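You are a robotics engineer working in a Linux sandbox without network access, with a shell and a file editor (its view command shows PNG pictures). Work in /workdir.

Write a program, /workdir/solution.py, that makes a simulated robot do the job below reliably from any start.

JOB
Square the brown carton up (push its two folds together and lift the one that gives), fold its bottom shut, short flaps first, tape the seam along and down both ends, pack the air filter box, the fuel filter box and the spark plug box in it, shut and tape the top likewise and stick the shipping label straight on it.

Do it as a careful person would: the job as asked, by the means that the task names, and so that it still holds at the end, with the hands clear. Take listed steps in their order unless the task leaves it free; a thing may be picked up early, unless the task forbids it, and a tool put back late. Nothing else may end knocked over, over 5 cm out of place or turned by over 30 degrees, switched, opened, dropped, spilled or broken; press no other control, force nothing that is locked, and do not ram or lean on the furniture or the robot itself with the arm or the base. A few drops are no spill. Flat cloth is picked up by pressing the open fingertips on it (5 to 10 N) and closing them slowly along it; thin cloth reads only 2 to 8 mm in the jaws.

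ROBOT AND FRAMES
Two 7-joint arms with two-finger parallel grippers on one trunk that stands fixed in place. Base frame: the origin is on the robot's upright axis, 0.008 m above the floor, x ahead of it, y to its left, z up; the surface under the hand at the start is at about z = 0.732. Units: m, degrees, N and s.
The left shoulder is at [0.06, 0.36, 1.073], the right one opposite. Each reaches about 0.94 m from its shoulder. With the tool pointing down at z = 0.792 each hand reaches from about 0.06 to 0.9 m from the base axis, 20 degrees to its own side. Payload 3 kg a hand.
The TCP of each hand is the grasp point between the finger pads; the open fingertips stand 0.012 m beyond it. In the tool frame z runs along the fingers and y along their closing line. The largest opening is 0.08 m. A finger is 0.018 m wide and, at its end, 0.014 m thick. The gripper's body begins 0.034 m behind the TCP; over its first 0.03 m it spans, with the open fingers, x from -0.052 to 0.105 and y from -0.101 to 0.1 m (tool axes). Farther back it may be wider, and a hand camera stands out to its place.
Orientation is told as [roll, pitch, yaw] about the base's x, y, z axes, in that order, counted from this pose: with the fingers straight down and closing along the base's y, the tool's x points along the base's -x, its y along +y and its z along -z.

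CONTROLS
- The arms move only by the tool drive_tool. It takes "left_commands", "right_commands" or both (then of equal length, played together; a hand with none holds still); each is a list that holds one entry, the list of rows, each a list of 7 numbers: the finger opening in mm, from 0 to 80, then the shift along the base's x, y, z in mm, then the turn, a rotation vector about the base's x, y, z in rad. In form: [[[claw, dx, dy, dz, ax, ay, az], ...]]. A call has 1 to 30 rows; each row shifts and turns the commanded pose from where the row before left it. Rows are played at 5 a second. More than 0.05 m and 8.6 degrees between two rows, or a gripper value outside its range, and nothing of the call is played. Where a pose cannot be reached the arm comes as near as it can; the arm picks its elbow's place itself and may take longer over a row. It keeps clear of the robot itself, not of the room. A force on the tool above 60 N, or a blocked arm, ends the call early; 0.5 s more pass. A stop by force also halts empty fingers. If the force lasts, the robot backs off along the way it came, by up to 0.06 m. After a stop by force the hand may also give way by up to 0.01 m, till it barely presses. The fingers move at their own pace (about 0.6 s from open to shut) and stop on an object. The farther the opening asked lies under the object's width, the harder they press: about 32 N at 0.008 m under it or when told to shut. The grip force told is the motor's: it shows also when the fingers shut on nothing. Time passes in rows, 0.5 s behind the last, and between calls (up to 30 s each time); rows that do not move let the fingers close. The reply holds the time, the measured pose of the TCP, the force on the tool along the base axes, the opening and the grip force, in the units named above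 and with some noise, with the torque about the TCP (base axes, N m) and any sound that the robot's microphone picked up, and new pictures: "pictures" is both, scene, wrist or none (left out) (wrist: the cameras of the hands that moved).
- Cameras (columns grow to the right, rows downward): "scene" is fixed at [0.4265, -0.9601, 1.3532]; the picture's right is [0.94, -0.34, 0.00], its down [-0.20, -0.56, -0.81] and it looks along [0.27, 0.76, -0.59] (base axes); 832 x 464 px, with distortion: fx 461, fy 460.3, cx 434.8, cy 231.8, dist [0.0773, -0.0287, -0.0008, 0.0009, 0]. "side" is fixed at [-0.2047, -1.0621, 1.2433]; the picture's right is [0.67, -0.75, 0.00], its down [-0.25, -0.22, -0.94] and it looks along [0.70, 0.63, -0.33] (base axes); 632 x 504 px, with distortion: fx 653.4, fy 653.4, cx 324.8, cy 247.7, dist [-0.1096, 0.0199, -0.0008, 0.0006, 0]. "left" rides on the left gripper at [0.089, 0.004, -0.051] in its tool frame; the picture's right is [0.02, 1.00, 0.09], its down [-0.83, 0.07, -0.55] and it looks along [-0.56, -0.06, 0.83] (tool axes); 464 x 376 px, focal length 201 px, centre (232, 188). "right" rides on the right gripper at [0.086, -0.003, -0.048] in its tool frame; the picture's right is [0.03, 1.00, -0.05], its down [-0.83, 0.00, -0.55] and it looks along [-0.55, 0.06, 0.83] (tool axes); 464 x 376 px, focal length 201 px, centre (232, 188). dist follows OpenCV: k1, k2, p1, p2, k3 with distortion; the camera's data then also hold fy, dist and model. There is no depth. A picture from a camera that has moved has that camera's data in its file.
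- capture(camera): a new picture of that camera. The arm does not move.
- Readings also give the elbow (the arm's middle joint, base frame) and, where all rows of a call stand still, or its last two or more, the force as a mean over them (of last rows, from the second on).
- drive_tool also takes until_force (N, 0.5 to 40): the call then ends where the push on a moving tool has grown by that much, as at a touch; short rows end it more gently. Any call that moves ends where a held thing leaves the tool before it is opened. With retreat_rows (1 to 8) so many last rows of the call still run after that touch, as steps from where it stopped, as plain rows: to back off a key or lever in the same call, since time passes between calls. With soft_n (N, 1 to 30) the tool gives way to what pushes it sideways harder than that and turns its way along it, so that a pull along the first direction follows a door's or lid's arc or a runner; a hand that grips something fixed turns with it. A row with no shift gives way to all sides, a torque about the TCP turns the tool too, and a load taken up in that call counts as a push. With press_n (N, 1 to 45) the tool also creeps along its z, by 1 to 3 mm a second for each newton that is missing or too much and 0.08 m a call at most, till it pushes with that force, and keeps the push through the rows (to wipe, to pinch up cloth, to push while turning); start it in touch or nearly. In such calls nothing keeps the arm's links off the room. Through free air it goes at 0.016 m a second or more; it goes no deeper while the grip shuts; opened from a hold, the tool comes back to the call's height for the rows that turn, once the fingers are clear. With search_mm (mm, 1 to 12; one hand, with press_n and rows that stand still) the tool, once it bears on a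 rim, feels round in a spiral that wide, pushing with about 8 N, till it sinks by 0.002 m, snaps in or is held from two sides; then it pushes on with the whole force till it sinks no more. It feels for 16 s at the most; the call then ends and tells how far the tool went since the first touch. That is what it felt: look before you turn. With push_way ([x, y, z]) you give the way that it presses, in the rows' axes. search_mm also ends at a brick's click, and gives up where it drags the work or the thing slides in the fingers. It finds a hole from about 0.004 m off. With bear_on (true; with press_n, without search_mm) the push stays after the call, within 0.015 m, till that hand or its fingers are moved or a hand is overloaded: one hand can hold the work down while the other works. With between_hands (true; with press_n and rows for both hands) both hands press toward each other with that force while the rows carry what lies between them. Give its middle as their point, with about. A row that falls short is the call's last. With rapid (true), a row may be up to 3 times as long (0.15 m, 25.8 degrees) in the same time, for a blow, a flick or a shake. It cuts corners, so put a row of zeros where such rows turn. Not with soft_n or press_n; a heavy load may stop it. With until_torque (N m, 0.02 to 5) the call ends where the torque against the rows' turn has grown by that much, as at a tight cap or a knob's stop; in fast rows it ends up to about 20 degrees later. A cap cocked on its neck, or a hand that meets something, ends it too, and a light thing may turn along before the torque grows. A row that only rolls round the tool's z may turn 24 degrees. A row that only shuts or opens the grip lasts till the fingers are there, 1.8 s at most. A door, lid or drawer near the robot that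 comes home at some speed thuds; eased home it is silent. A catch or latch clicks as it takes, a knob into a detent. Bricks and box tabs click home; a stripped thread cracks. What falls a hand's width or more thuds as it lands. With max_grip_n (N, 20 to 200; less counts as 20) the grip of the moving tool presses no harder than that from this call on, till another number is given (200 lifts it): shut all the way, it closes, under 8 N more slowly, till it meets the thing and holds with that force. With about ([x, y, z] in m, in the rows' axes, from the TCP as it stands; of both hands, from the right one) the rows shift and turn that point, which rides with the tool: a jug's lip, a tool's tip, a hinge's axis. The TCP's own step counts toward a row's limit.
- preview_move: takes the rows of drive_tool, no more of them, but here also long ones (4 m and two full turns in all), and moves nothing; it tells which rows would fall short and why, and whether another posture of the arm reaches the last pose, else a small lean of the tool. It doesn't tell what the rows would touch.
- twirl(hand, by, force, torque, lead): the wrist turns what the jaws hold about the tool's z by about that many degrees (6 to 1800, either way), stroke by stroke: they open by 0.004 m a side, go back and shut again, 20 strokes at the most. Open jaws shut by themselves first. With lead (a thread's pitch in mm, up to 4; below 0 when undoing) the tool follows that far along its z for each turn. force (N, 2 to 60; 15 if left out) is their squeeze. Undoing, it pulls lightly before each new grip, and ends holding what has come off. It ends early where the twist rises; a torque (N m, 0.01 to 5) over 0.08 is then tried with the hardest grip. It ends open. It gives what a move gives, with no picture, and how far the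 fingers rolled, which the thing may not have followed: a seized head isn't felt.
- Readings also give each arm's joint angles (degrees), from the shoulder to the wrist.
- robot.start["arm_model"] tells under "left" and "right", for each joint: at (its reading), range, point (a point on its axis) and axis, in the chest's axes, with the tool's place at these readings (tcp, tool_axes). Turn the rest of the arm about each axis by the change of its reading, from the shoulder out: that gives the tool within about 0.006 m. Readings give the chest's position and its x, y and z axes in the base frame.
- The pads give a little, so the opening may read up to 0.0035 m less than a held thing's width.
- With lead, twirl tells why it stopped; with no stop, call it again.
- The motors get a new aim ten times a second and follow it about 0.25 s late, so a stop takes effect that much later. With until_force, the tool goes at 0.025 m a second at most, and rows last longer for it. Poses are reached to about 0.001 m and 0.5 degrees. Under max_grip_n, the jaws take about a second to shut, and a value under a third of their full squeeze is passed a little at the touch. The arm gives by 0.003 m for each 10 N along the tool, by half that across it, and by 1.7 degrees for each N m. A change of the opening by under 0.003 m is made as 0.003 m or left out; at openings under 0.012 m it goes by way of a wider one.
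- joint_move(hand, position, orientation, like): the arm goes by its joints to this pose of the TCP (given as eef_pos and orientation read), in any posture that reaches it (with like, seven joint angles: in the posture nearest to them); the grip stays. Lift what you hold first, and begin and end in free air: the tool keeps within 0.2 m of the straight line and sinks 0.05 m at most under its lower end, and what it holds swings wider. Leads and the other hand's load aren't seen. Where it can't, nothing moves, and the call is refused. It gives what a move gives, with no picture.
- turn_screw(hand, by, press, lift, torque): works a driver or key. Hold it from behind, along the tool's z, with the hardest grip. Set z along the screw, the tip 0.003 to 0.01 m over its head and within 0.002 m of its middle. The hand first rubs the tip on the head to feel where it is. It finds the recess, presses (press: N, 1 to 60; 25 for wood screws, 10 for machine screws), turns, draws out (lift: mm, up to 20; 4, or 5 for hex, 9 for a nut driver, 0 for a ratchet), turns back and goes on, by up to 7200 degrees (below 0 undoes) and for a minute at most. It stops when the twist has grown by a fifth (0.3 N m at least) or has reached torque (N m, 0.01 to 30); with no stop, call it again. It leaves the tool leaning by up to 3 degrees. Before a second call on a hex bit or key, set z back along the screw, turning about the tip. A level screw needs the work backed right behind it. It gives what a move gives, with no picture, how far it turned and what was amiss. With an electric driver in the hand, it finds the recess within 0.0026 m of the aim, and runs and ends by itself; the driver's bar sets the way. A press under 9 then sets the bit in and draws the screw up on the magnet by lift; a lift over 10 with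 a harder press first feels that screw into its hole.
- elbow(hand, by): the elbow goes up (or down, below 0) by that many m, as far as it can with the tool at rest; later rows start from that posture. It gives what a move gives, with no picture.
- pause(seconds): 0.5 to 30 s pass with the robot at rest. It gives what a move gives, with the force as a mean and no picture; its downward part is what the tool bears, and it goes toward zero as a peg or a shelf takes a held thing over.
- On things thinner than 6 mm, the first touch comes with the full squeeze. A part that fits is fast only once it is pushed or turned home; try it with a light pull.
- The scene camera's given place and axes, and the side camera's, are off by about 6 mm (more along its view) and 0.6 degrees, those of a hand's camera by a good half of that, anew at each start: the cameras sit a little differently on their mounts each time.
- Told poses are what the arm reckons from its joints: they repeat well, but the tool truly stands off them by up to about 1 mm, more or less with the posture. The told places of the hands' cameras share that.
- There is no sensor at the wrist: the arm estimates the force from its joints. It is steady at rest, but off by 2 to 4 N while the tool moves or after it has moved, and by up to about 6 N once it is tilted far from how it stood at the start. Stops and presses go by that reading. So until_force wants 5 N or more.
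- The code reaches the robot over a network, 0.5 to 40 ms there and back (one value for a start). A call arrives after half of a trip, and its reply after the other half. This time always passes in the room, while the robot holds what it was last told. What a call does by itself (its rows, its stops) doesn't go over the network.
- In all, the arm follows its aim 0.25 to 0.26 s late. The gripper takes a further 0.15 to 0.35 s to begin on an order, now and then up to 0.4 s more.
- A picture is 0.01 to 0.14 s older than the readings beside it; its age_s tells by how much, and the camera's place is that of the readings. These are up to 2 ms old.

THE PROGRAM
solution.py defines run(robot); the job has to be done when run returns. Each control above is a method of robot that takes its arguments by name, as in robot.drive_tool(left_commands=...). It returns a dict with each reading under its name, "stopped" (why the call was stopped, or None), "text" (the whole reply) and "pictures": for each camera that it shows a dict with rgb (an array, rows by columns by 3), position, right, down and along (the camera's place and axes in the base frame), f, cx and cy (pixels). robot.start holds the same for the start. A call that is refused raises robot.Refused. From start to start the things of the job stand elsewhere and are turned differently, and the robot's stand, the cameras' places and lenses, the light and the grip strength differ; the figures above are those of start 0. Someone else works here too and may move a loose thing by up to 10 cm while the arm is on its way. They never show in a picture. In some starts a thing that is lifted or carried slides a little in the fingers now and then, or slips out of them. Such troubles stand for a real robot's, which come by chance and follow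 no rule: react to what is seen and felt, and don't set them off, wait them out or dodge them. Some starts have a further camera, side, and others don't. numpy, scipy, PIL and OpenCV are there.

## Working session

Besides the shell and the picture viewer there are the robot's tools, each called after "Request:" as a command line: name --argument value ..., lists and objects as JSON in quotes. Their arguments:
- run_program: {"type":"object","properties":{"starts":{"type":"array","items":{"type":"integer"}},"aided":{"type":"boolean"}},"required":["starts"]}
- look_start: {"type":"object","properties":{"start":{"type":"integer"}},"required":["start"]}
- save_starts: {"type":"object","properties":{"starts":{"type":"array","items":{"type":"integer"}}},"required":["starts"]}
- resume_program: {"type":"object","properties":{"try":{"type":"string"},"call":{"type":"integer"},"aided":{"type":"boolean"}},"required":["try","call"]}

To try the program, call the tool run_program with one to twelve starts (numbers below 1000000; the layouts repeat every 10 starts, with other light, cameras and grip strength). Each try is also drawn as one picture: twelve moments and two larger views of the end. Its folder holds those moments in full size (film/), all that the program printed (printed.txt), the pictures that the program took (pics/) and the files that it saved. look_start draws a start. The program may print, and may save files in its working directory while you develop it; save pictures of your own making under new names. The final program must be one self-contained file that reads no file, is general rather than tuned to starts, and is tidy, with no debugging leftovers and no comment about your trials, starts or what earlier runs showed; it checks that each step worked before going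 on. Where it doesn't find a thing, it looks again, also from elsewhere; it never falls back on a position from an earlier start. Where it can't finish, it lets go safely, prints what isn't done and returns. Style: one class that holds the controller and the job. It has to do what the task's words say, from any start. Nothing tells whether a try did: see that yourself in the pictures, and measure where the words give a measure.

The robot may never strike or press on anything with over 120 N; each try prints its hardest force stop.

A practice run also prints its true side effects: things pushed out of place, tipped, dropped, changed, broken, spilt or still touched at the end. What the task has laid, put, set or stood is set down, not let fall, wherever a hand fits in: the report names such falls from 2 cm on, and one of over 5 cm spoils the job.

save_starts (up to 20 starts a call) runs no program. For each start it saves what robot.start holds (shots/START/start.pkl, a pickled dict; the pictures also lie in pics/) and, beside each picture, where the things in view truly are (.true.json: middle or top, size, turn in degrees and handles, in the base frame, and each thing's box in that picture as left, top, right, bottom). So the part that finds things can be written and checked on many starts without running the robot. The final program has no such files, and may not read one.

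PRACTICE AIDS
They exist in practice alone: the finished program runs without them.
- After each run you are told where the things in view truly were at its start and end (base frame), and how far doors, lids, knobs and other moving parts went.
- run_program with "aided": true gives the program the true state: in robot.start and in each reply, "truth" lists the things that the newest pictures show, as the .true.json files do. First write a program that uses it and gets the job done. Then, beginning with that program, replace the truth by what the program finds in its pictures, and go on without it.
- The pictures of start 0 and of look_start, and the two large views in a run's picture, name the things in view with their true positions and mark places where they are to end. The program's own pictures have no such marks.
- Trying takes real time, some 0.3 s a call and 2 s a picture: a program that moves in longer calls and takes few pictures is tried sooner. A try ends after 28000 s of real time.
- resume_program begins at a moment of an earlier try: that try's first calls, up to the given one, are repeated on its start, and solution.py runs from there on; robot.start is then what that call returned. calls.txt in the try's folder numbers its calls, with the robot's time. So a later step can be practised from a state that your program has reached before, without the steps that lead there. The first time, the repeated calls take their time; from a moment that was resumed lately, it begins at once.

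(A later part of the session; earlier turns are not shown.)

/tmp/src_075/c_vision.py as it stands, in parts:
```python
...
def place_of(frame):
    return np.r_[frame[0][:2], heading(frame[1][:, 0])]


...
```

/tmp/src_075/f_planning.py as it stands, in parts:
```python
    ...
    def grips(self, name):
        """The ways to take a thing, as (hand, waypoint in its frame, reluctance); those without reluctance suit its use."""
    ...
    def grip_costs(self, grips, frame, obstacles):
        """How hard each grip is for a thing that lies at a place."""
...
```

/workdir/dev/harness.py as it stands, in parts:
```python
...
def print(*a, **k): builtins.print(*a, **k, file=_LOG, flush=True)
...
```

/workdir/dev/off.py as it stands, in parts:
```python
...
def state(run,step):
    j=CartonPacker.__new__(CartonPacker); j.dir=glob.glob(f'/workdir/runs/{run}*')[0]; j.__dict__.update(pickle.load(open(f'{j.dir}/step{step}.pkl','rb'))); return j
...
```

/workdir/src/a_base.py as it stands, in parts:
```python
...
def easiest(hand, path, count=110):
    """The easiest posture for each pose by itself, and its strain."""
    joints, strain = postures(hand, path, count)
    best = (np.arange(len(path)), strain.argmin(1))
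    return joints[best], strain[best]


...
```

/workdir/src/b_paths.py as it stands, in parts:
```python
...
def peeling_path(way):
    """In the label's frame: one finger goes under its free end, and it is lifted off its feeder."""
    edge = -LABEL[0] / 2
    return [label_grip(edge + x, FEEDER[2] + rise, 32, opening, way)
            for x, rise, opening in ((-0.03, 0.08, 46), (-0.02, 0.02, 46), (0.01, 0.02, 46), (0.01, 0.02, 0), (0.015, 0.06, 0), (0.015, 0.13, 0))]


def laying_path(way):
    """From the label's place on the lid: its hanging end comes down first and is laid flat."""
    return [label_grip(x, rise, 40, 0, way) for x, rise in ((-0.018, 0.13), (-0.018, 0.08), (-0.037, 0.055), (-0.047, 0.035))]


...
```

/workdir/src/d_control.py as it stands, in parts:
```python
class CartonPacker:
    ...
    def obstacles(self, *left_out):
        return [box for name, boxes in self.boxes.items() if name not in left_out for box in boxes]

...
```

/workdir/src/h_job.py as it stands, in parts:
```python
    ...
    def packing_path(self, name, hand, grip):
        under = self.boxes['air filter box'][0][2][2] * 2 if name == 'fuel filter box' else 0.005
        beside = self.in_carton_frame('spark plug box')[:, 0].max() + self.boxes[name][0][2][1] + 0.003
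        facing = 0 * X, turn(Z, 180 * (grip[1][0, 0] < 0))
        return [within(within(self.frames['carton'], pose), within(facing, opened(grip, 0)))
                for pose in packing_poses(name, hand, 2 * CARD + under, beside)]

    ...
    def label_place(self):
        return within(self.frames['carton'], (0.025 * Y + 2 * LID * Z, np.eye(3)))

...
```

View /workdir/pics/o.png

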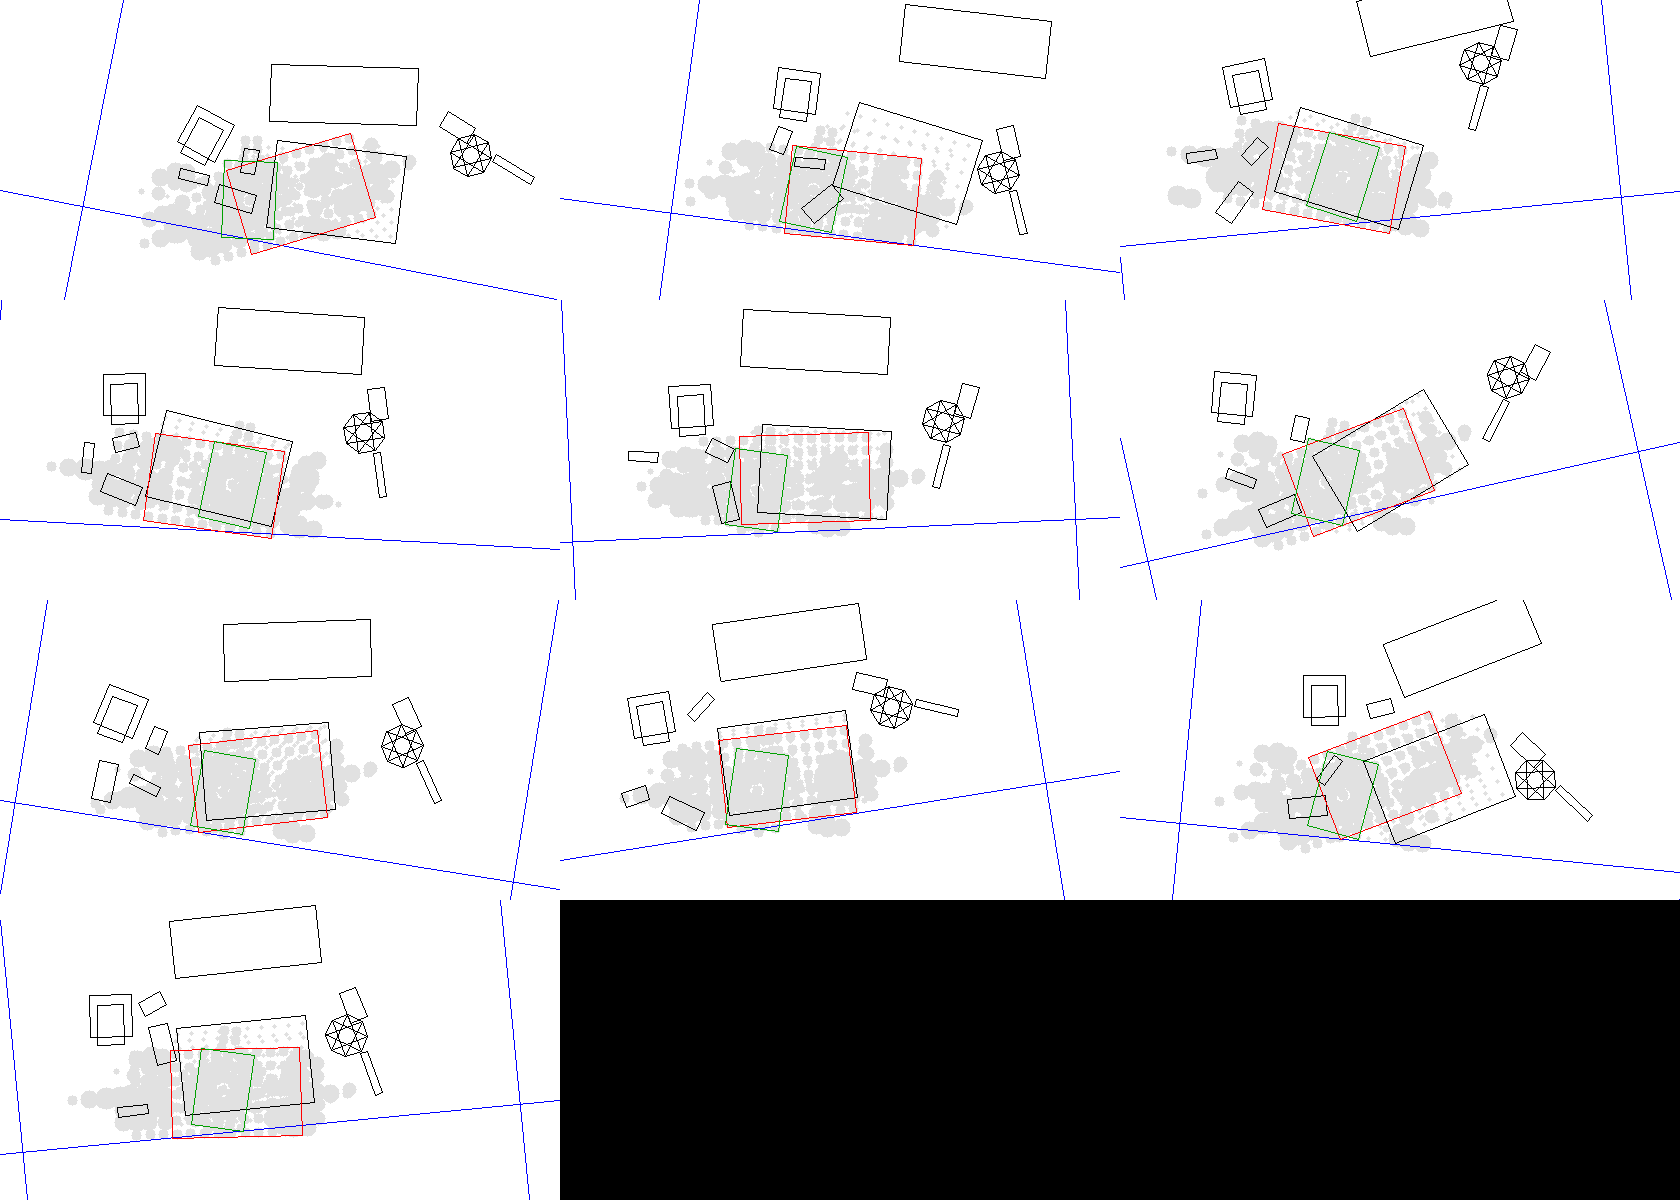

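```bash
cd /workdir && cat > /tmp/a.py <<'E'
exec(open('/workdir/dev/off.py').read())
j=state('076_start32',12); n='spark plug box'
print(place_of(j.frames['carton']),place_of(j.work_place),place_of(j.frames[n]))
G=[g for g in j.grips(n) if not g[2]]
print(j.grip_costs(G,j.frames[n],j.obstacles(n)))
for h,g,_ in G: print(h,easiest(h,j.packing_path(n,h,g))[1])
j=state('076_start31',18); print(place_of(j.frames['feeder']),place_of(j.frames['carton']))
for h in HANDS:
    for w in (1,-1): print(h,w,j.grip_costs([(h,p,0) for p in peeling_path(w)],j.frames['feeder'],j.obstacles('feeder')),j.grip_costs([(h,p,0) for p in laying_path(w)],j.label_place(),j.obstacles('carton')))
E
python3 /tmp/a.py; sed -n '/STEP 18/,$p' runs/076_start31/log.txt | cut -c1-170 | head -20; sed -n '/STEP 9/,/STEP 10/p' runs/076_start31/log.txt | cut -c1-200
```

```text
[  0.694  -0.087 -16.571] [  0.695  -0.087 -15.   ] [  0.807   0.336 -79.605]
[0.001 0.001   inf   inf]
left [0.001 0.001 0.    0.001 0.135   inf]
left [0.001 0.001 0.    0.001 0.135   inf]
right [0.011 0.    0.    0.001 0.005 0.024]
right [0.011 0.    0.    0.001 0.005 0.024]
[ 0.917 -0.122 -7.077] [  0.678  -0.17  -12.009]
left 1 [ 3.347 12.521    inf    inf    inf    inf] [0.002 0.007 0.033 0.047]
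left -1 [ 3.88  15.915    inf    inf    inf    inf] [0.012 0.006 0.018 0.027]
right 1 [ 3.333 10.904  9.302  9.302  7.651  0.036] [0.06  0.06  0.008 0.008]
right -1 [ 3.776 13.703 11.853 11.853 10.044  0.011] [0.004 0.004 0.008 0.002]
STEP 18 peeling the label off (call 539, t 1232, cpu 33)
  [542] feeder v[542] [1.0] [ 0.919 -0.122 -7.215] [] true at [-1.   0.2 74.3] yaw 0.2
  [546] feeder v[546] [1.0] [ 0.919 -0.122 -7.434] [] true at [-1.  -0.4 74.3] yaw 0.4
peel_label: the fingers met the feeder
  [552] feeder v[552] [1.0] [ 0.919 -0.122 -7.092] [] true at [-0.8  0.2 74.3] yaw 0.1
  [556] feeder v[556] [1.0] [ 0.919 -0.122 -7.4  ] [] true at [-1.1 -0.4 74.3] yaw 0.4
peel_label: the fingers met the feeder
  [562] feeder v[562] [1.0] [ 0.919 -0.122 -7.07 ] [] true at [-0.8  0.1 74.3] yaw 0.1
  [566] feeder v[566] [1.0] [ 0.919 -0.122 -7.401] [] true at [-0.9 -0.5 74.3] yaw 0.4
peel_label: the fingers met the feeder
RuntimeError: the fingers met the feeder
STEP 9 taping the bottom (call 224, t 525, cpu 24)
  [230] gun v[228, 230] [0.98] [ 0.589 -0.764 14.652] [] true at [-0.3  1.2 28.3] yaw -0.7
  [232] gun v[232] [0.96] [ 0.591 -0.762 14.383] [] true at [-2.8 -0.6 28.3] yaw -0.4
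  [243] carton v[241, 243] [0.88] [  0.664  -0.178 -10.437] [87.7 53.9 89.6 52.3 90. ] true th 87.4 at [  0.8   0.2 125.3] yaw -0.0 tilt 0.0 flaps [53, 93, 53, 90]
  [245] grip v[245] [0.88, 0.88, 0.88] [0.7 0.  0.3] -3.4
   [265] drive_tool F16  ['heard: snap']
  [275] gun v[275] [0.96] [ 0.589 -0.763 14.143] [] true at [-2.3 -0.5 28.3] yaw -0.1
  [279] carton v[277, 279] [0.74, 0.74] [  0.665  -0.178 -10.178] [87.4 90.9 90.  89.3 90. ] true th 87.4 at [  1.4   0.2 125.3] yaw -0.1 tilt 0.0 flaps [90, 93, 90, 91]
tape_seam: the tape does not lie as it should
  [289] gun v[287, 289] [0.97] [ 0.587 -0.766 14.438] [] true at [ 0.2  1.9 28.3] yaw -0.4
  [291] gun v[291] [0.96] [ 0.589 -0.763 14.125] [] true at [-2.1 -0.3 28.3] yaw -0.1
  [302] carton v[300, 302] [0.94] [  0.665  -0.179 -10.278] [87.5 89.2 90.  89.  90. ] true th 87.4 at [  0.4   0.6 125.3] yaw -0.0 tilt 0.0 flaps [90, 93, 90, 91]
  [304] grip v[304] [0.81, 0.81, 0.82] [ 0.4  0.  -0.1] -3.4
   [330] drive_tool F11  ['heard: snap']
  [337] gun v[337] [0.96] [ 0.589 -0.766 14.414] [] true at [-1.9 -0.8 28.3] yaw 0.6
  [341] carton v[339, 341] [0.82] [  0.667  -0.178 -10.045] [88.3 90.6 90.  88.7 90. ] true th 87.5 at [  0.8   0.2 125.2] yaw 0.0 tilt 0.0 flaps [90, 93, 90, 90]
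STEP 10 turning the carton over (call 341, t 764, cpu 28)
```

```bash
cd /workdir; ls; wc -l src/*.py; cat build.sh
```

```text
__pycache__
build.sh
dev
gp.py
lg.sh
mk.sh
mont.py
pics
rp.py
runs
shots
sm.sh
solution.py
src
start0
summ.py
  226 src/a_base.py
  156 src/b_paths.py
  289 src/c_vision.py
  179 src/d_control.py
  233 src/e_seeing.py
  115 src/f_planning.py
   96 src/g_handling.py
  411 src/h_job.py
 1705 total
#!/bin/sh
# build.sh            -> clean solution.py
# build.sh FIRST LAST [RUN|-] [TRIES] [extra.py] -> with the dev harness
cd /workdir; cat src/*.py > solution.py
if [ -n "$1" ]; then
  R=""; [ -n "$3" ] && [ "$3" != "-" ] && R=$(basename $(ls -d runs/$3* | head -1))
  cat dev/harness.py $5 >> solution.py
  echo "FIRST, LAST, RESUME, TRIES, AT = $1, $2, '$R', ${4:-0}, ${AT:-0}" >> solution.py
  [ -n "$R" ] && python3 -c "import pickle;print('$R call',pickle.load(open('runs/$R/step$1.pkl','rb'))['n'])"
fi
python3 -m py_compile solution.py
```

```bash
cd /workdir; cat src/a_base.py src/b_paths.py
```

```text
"""Erects a flat carton, tapes its bottom, packs three boxes, tapes its top and labels it."""
import contextlib
import itertools

import cv2
import numpy as np
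from scipy import ndimage, optimize
from scipy.spatial.transform import Rotation

X, Y, Z = np.eye(3)
LEVEL = np.array([1.0, 1.0, 0.0])
HANDS = ('left', 'right')
SIDE = {'left': 1, 'right': -1}
OTHER = {'left': 'right', 'right': 'left'}

# The robot. Spheres are (x, y, z, radius) in the frame of the tool or of the forearm.
TOOL_DOWN = np.diag([-1.0, 1.0, -1.0])
SHOULDER = {hand: np.array([0.06, 0.36 * SIDE[hand], 1.073]) for hand in HANDS}
UPPER_ARM, FOREARM, WRIST = np.array([[0.0825, 0, 0.316], [-0.0825, 0, 0.384], [-0.088, 0, 0.207]])
JOINT_LOW, JOINT_HIGH = np.radians([[-164, -99, -164, 26, -164, -33, -209], [164, 99, 164, 174, 164, 179, 119]])
TIP, TIP_HALF, TIP_THICK = 0.0117, 0.0087, 0.0125
HAND_SPHERES = np.array(
    [(0.002, y, z, 0.027) for y in (-0.078, -0.04, 0, 0.04, 0.078) for z in (-0.062, -0.095)]
    + [(-0.034, 0, -0.065, 0.024), (0.094, 0, -0.066, 0.02), (0.055, 0, -0.088, 0.012), (0, -0.055, -0.135, 0.03),
       (0, 0, -0.14, 0.046), (0, 0, -0.19, 0.048), (0, 0, -0.24, 0.05)])
FOREARM_SPHERES = np.array([(0, 0, 0, 0.056), (0, 0.085, 0, 0.05), (0, 0.085, -0.08, 0.04),
                            (0, 0.05, -0.17, 0.05), (0, 0, -0.25, 0.06), (0.08, 0, -0.38, 0.08)])

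# The carton: inside length and width, flap depth, card thickness, and creases from the middle.
LENGTH, WIDTH, FLAP, CARD = 0.22, 0.15, 0.075, 0.0034
LONG_CREASE, SHORT_CREASE = 0.0505, 0.047
END_WALL, SIDE_WALL = (LENGTH + CARD) / 2, (WIDTH + CARD) / 2
LID = LONG_CREASE + CARD / 2
ON_FLAPS, ON_SIDE, ON_END = LONG_CREASE + FLAP, WIDTH / 2 + CARD, LENGTH / 2 + CARD
TAPE_END, FLAT_ANGLE, QUARTER_TURN = 0.044, 2, 70

# The tape gun as it lies: from the table under the handle's middle, x toward the head and z up.
GUN_HEIGHT, ROLLER_RADIUS = 0.029, 0.012
GUN_ROLL, GUN_ROLLER = np.array([[0.1305, 0.0285, GUN_HEIGHT], [0.2342, -0.0328, GUN_HEIGHT]])

GOODS = {'spark plug box': np.array([0.085, 0.028, 0.028]),
         'air filter box': np.array([0.11, 0.055, 0.04]),
         'fuel filter box': np.array([0.07, 0.042, 0.04])}
THINGS = ('carton', 'gun', 'feeder', 'board', *GOODS)
STANCES = {'gun': (0, 1), 'spark plug box': (0, 2), 'air filter box': (0, 1, 2), 'fuel filter box': (0, 2)}
LABEL, FEEDER, LABEL_OVERHANG = np.array([0.114, 0.076, 0.0]), np.array([0.118, 0.12, 0.075]), 0.026


# ---------------------------------------------------------------- geometry
# A pose is (position, axes), a waypoint (position, axes, opening in mm), a box (middle, axes, half sizes).

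def unit(v):
    return np.asarray(v, float) / np.linalg.norm(v, axis=-1, keepdims=True)


def cos(degrees):
    return np.cos(np.radians(degrees))


def sin(degrees):
    return np.sin(np.radians(degrees))


def turn(axis, degrees):
    return Rotation.from_rotvec(unit(axis) * np.radians(degrees)).as_matrix()


def rotvec(axes):
    return Rotation.from_matrix(axes).as_rotvec()


def heading(v):
    return np.degrees(np.arctan2(v[1], v[0]))


def wrap(degrees, about=0.0, period=360.0):
    return (degrees - about + period / 2) % period - period / 2 + about


def aim(z, x):
    """Axes with the given z, and with x as near to the given one as can be."""
    z = unit(z)
    x = unit(x - z * (x @ z))
    return np.column_stack([x, np.cross(z, x), z])


def within(frame, thing):
    """A pose, waypoint or box that is told in a frame, told outside of it."""
    return (frame[0] + frame[1] @ thing[0], frame[1] @ thing[1], *thing[2:])


def inverse(pose):
    return -pose[1].T @ pose[0], pose[1].T


def placed(frame, paths):
    return {hand: [within(frame, point) for point in path] for hand, path in paths.items()}


def blend(a, b, share):
    swing = Rotation.from_rotvec(rotvec(b[1] @ a[1].T) * share).as_matrix()
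    return (a[0] + (b[0] - a[0]) * share, swing @ a[1], *b[2:])


def apart(a, b):
    """How far two poses differ, a turn counted by the way that it gives at a hand's length."""
    return np.hypot(np.linalg.norm(a[0] - b[0]), 0.1 * np.linalg.norm(rotvec(a[1] @ b[1].T)))


def shifted(point, by):
    return (point[0] + by, *point[1:])


def opened(point, opening):
    return point[0], point[1], opening


def filled(box, radius=0.012):
    """Spheres that stand for a box."""
    middle, axes, half = box
    inner = np.maximum(np.asarray(half) - radius, 0)
    grid = np.array(list(itertools.product(*[np.linspace(-h, h, int(np.ceil(h / 0.02)) + 1) for h in inner])))
    return np.column_stack([middle + grid @ axes.T, np.full(len(grid), radius * 1.2)])


def placed_spheres(frame, spheres):
    return np.column_stack([frame[0] + spheres[:, :3] @ frame[1].T, spheres[:, 3]])


def clearance(spheres, boxes):
    """The least distance between the spheres and the boxes."""
    least = 1.0
    for middle, axes, half in boxes:
        over = np.abs((spheres[..., :3] - middle) @ axes) - half
        distance = np.linalg.norm(np.maximum(over, 0), axis=-1) + np.minimum(over.max(-1), 0)
        least = min(least, (distance - spheres[..., 3]).min())
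    return least


def separation(spheres, others):
    """The least distance from each set of spheres to some other spheres."""
    spheres = spheres[..., None, :]
    return (np.linalg.norm(spheres[..., :3] - others[:, :3], axis=-1) - spheres[..., 3] - others[:, 3]).min((-1, -2))


# ---------------------------------------------------------------- kinematics

def joint_turn(angle, about):
    i, j = (about + 1) % 3, (about + 2) % 3
    axes = np.zeros(np.shape(angle) + (3, 3))
    axes[..., about, about] = 1
    axes[..., i, i] = axes[..., j, j] = np.cos(angle)
    axes[..., j, i] = np.sin(angle)
    axes[..., i, j] = -axes[..., j, i]
    return axes


def arm_frames(hand, joints):
    """The poses of the forearm, at the wrist, and of the tool."""
    q = np.moveaxis(joints * np.array([-SIDE[hand], 1] * 4)[:7], -1, 0)
    upper = joint_turn(q[0], 2) @ joint_turn(q[1], 1) @ joint_turn(q[2], 2)
    lower = upper @ joint_turn(q[3], 1)
    wrist = SHOULDER[hand] + upper @ UPPER_ARM + lower @ FOREARM
    forearm = lower @ joint_turn(q[4], 2)
    bent = forearm @ joint_turn(q[5], 1)
    return (wrist, forearm), (wrist + bent @ WRIST, bent @ joint_turn(q[6], 2))


def arm_spheres(hand, joints, opening=80, load=()):
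    """Spheres that stand for the forearm, the hand and its load, for each row of joints."""
    fingers = [(0, side * (opening / 2000 + y), z, r) for side in (-1, 1)
               for y, z, r in ((0.006, 0.002, 0.0095), (0.015, -0.022, 0.013))]
    parts = []
    for (place, axes), spheres in zip(arm_frames(hand, joints), (FOREARM_SPHERES, np.array([*HAND_SPHERES, *load, *fingers]))):
        middles = place[:, None] + spheres[:, :3] @ axes.transpose(0, 2, 1)
        parts.append(np.dstack([middles, np.broadcast_to(spheres[:, 3], middles.shape[:2])]))
    return np.concatenate(parts, axis=1)


def postures(hand, path, count=110):
    """For each pose, postures that are sampled along the last joint, and their strain (infinite if void)."""
    sense = -SIDE[hand]
    place = np.array([point[0] for point in path]) - SHOULDER[hand]
    q7 = np.tile(np.linspace(JOINT_LOW[6], JOINT_HIGH[6], count), 2)
    bent = np.array([point[1] for point in path])[:, None] @ joint_turn(-sense * q7, 2)
    reach = np.einsum('pnij,pi->pnj', bent, place) - WRIST
    a, b = np.linalg.norm(UPPER_ARM), np.linalg.norm(FOREARM)
    cos4 = ((reach ** 2).sum(-1) - a * a - b * b) / (2 * a * b)
    q4 = np.arccos(UPPER_ARM @ FOREARM / a / b) + np.arccos(np.clip(cos4, -1, 1))
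    arm = joint_turn(-q4, 1) @ UPPER_ARM + FOREARM
    sin5 = -reach[..., 1] / arm[..., 0]
    q5 = np.arcsin(np.clip(sin5, -1, 1))
    q5[:, count:] = np.pi - q5[:, count:]
    q6 = np.arctan2(arm[..., 0] * np.cos(q5), arm[..., 2]) - np.arctan2(reach[..., 0], reach[..., 2])
    upper = bent @ joint_turn(-q6, 1) @ joint_turn(-q5, 2) @ joint_turn(-q4, 1)
    flip = np.where(upper[..., 0, 2] - upper[..., 2, 0] >= 0, 1, -1)
    joints = np.stack([sense * np.arctan2(flip * upper[..., 1, 2], flip * upper[..., 0, 2]),
                       flip * np.arccos(np.clip(upper[..., 2, 2], -1, 1)),
                       sense * np.arctan2(flip * upper[..., 2, 1], -flip * upper[..., 2, 0]),
                       q4, sense * q5, q6, np.broadcast_to(q7, q6.shape)], -1)
    joints = wrap(joints, (JOINT_LOW + JOINT_HIGH) / 2, 2 * np.pi)
    margin = np.degrees(np.minimum(joints - JOINT_LOW, JOINT_HIGH - joints))
    strain = (np.maximum(1 - margin / 25, 0) ** 2).sum(-1) + 0.3 * upper[..., 2, 1] ** 2 + 0.02 * joints[..., 2] ** 2
    strain += 4 * np.maximum(0.2 - upper[..., 2, 2], 0)
    return joints, np.where((np.abs(cos4) < 1) & (np.abs(sin5) < 1) & (margin.min(-1) > 2), strain, np.inf)


def easiest(hand, path, count=110):
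    """The easiest posture for each pose by itself, and its strain."""
    joints, strain = postures(hand, path, count)
    best = (np.arange(len(path)), strain.argmin(1))
    return joints[best], strain[best]


def first_posture(hand, path, now, other_arm, inertia=0.01):
    """The posture at the first pose that keeps off the other arm and from which the rest of the path follows easily."""
    joints, strain = postures(hand, path, 220)
    layers = [(q[np.isfinite(s)], s[np.isfinite(s)]) for q, s in zip(joints, strain)]
    if not len(layers[0][0]):
        raise RuntimeError(f'a place is out of reach of the {hand} hand')
    later, cost = None, 0
    for q, s in reversed([layer for layer in layers if len(layer[0])]):
        cost = s if later is None else s + (cost + 0.3 * ((q[:, None] - later) ** 2).sum(-1)).min(1)
        later = q
    near = np.maximum(0.12 - separation(arm_spheres(hand, later)[:, :len(FOREARM_SPHERES)], other_arm), 0)
    return later[np.argmin(cost + (near / 0.1) ** 2 + inertia * ((later - now) ** 2).sum(-1))]


# ---------------------------------------------------------------- hand poses
# They are told in the carton's frame: on the table under its middle, x along its length and z up.
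# While it lies crosswise x points to the robot's right; once it stands lengthwise, away from the robot.

def at_fold(side, lean, x, z):
    """The fingertips' inner edge at a fold of the flat carton."""
    axes = aim(-cos(lean) * Z - side * sin(lean) * X, side * X)
    return x * X + z * Z - axes @ [-TIP_HALF, 0, TIP], axes, 50


def at_lifted_fold(angle, inward, down, lean=0):
    return at_fold(1, lean, LENGTH / 2 + WIDTH * cos(angle) - inward, CARD + WIDTH * sin(angle) - down)


def raising_paths(start):
    """Both folds are pushed together and the right one is lifted from an angle till the walls stand upright."""
    edge = -LENGTH / 2
    left = [at_fold(-1, 9, edge - 0.006, 0.0045), at_fold(-1, 9, edge + 0.003, 0.0035)]
    if start < 6:
        fold = LENGTH / 2 + WIDTH
        left.append(at_fold(-1, 9, edge + 0.008, 0.0035))
        right = [at_fold(1, 15, fold + 0.006, 0.007), at_fold(1, 15, fold - 0.003, 0.007), at_fold(1, 15, fold - 0.008, 0.013)]
    else:
        right = [at_lifted_fold(start, inward, 0.003, np.clip(25 - start / 2, 0, 15)) for inward in (-0.01, 0.003)]
    for angle in (6, 9, 12, 16, *range(20, 91, 5)):
        if angle > start:
            left.append(at_fold(-1, 9 if angle <= 20 else 15, edge + np.interp(angle, (20, 25, 66, 90), (6, 3, 3, -23)) / 1000, 0.0035))
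            right.append(at_lifted_fold(angle, np.interp(angle, (20, 25, 50, 55), (7, 4, 4, 2)) / 1000,
                                        np.interp(angle, (20, 55), (0.002, 0.007)), np.clip(25 - angle / 2, 0, 15)))
    return {'left': left, 'right': right}


def clamping_paths(axis, half, stages, slope=9):
    """The hands face each other along an axis that points to the right one. Stages: (middle, roll, gap)."""
    paths = {}
    for hand in HANDS:
        out = -SIDE[hand] * axis
        paths[hand] = []
        for middle, roll, gap in stages:
            axes = turn(axis, roll) @ aim(-cos(slope) * out - sin(slope) * Z, Z)
            paths[hand].append((middle + out * (half + gap) - axes @ [TIP_HALF, 0, TIP], axes, 60))
    return paths


def pinching_paths(rise, opening):
    """Each hand has the top edge of an upright long flap between its fingers."""
    return {hand: [(np.array([-SIDE[hand] * 0.07, SIDE[hand] * SIDE_WALL, 2 * ON_FLAPS - 0.012 + rise]),
                    aim(SIDE[hand] * sin(lean) * X - cos(lean) * Z, -SIDE[hand] * X), opening)]
            for hand, lean in (('left', 20), ('right', 5))}


def long_flap_paths(middle, stages):
    """The inner fingertips at (outward, up, lean) from the creases of the long flaps."""
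    paths = {hand: [] for hand in HANDS}
    for hand, (outward, up, lean) in itertools.product(HANDS, stages):
        out = SIDE[hand] * Y
        axes = aim(-cos(lean) * Z - sin(lean) * out, -X)
        tip = out * (SIDE_WALL + outward) + (middle + LONG_CREASE + up) * Z
        paths[hand].append((tip - TIP * axes[:, 2] + 0.04 * (cos(lean) * out - sin(lean) * Z), axes, 80))
    return paths


def pulling_out(angle, radius=0.05):
    return radius * sin(angle) - CARD / 2 * cos(angle), radius * cos(angle) + CARD / 2 * sin(angle), 20


def pushing_in(angle):
    lean = np.interp(angle, (20, 70), (45, 28))
    behind = TIP_THICK if angle < 90 - lean else 0
    radius = np.interp(angle, (-20, 10), (0.052, 0.04)) + behind
    return (CARD / 2 * cos(angle) - radius * sin(angle) + behind * cos(lean),
            CARD / 2 * sin(angle) + radius * cos(angle) - behind * sin(lean), lean)


def short_flap_paths(middle, stages):
    """Both fingertips of each hand on a short flap. Stages: (its angle, distance from its crease, gap)."""
    paths = {hand: [] for hand in HANDS}
    for (hand, leans), (angle, radius, gap) in itertools.product((('left', (25, 35, 20)), ('right', (-8, 5, 10))), stages):
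        out, lean = -SIDE[hand] * X, np.interp(angle, (0, 100, 160), leans)
        axes = aim(-cos(lean) * Z - sin(lean) * out, out)
        along, off = cos(angle) * Z - sin(angle) * out, cos(angle) * out + sin(angle) * Z
        touch = END_WALL * out + (middle + SHORT_CREASE) * Z + radius * along + (CARD / 2 + gap) * off
        edge = TIP_HALF * np.clip((angle + lean - 90) / 15, -1, 1)
        paths[hand].append((touch - axes @ [edge, 0, TIP], axes, 30))
    return paths


def on_lid(middle, x, y, rise, lean=0, opening=80):
    """The fingertips on the shut flaps; a leaning hand comes from the left."""
    axes = aim(-cos(lean) * Z - sin(lean) * Y, -Y if lean else -X)
    return np.array([x, y, middle + LID + TIP * cos(lean) + TIP_HALF * sin(lean) + rise]), axes, opening


def gun_at(middle, x, rise, slope):
    """The gun's pose with its roller at x and so far over the lid, its handle sloping up toward the robot."""
    ahead = cos(slope) * X - sin(slope) * Z
    axes = aim(-Y, ahead)
    return x * X + (middle + LID + rise) * Z - axes @ GUN_ROLLER, axes


def gun_grip(lean=8, tilt=0):
    """The tool's pose on the handle, in the gun's frame."""
    return 0.03 * X + GUN_HEIGHT * Z, turn(X, tilt) @ aim(sin(lean) * X - cos(lean) * Z, -X), 60 - abs(tilt) / 2


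def box_grip(size, way, lean=27, tilt=0, skew=0):
    """The tool's pose on a box, in the frame at the middle of its base; the camera is toward way * x."""
    return (way * min(0.0006 * lean, size[0] / 2 - 0.014) * X + (size[2] - 0.004) * Z,
            turn(Z, skew) @ turn(X, tilt) @ aim(way * sin(lean) * X - cos(lean) * Z, way * X),
            min(1000 * size[1] + 22 + (abs(tilt) + abs(skew)) / 3, 80))


def settled(grip, tilt=0):
    """A grip once the thing has turned square to the jaws, and with the hand tilted from there."""
    closing = grip[1][:, 1] * np.sign(grip[1][1, 1])
    return grip[0], turn(X, tilt) @ Rotation.from_quat([*np.cross(closing, Y), 1 + closing[1]]).as_matrix() @ grip[1], grip[2]


def label_grip(x, rise, pitch, opening, way):
    """The tool points along x and down, and its fingers close on the label's faces."""
    return x * X + rise * Z, aim(cos(pitch) * X - sin(pitch) * Z, way * Y), opening


def peeling_path(way):
    """In the label's frame: one finger goes under its free end, and it is lifted off its feeder."""
    edge = -LABEL[0] / 2
    return [label_grip(edge + x, FEEDER[2] + rise, 32, opening, way)
            for x, rise, opening in ((-0.03, 0.08, 46), (-0.02, 0.02, 46), (0.01, 0.02, 46), (0.01, 0.02, 0), (0.015, 0.06, 0), (0.015, 0.13, 0))]


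def laying_path(way):
    """From the label's place on the lid: its hanging end comes down first and is laid flat."""
    return [label_grip(x, rise, 40, 0, way) for x, rise in ((-0.018, 0.13), (-0.018, 0.08), (-0.037, 0.055), (-0.047, 0.035))]


def pinning(hand, rise):
    """From the label's place on the lid: the shut fingertips on its far end."""
    return 0.04 * X + (TIP + 0.003 + rise) * Z, turn(X, -20 * SIDE[hand]) @ aim(-Z, X), 0


def packing_poses(name, hand, base, beside):
    """The poses of a box on its way down, for a hand that has its camera toward the box's x.

    The boxes lie crosswise and keep clear of the short flaps' swing: the slim one beside a stack of the others.
    """
    if name == 'spark plug box':
        stages = [(0.103 * sin(tilt), base + 0.03 + tilt / 1200, tilt) for tilt in range(0, -29, -7)]
    else:
        stages = [(np.clip(beside, 0.003, 0.012), base + rise, -2) for rise in (0.04, 0)]
    return [(x * X + z * Z, turn(Y, -tilt) @ turn(Z, -90 * SIDE[hand])) for x, z, tilt in [(0, 0.18, 0), *stages]]


def joined(*many):
    return {hand: [point for paths in many for point in paths.get(hand, ())] for hand in HANDS}
```

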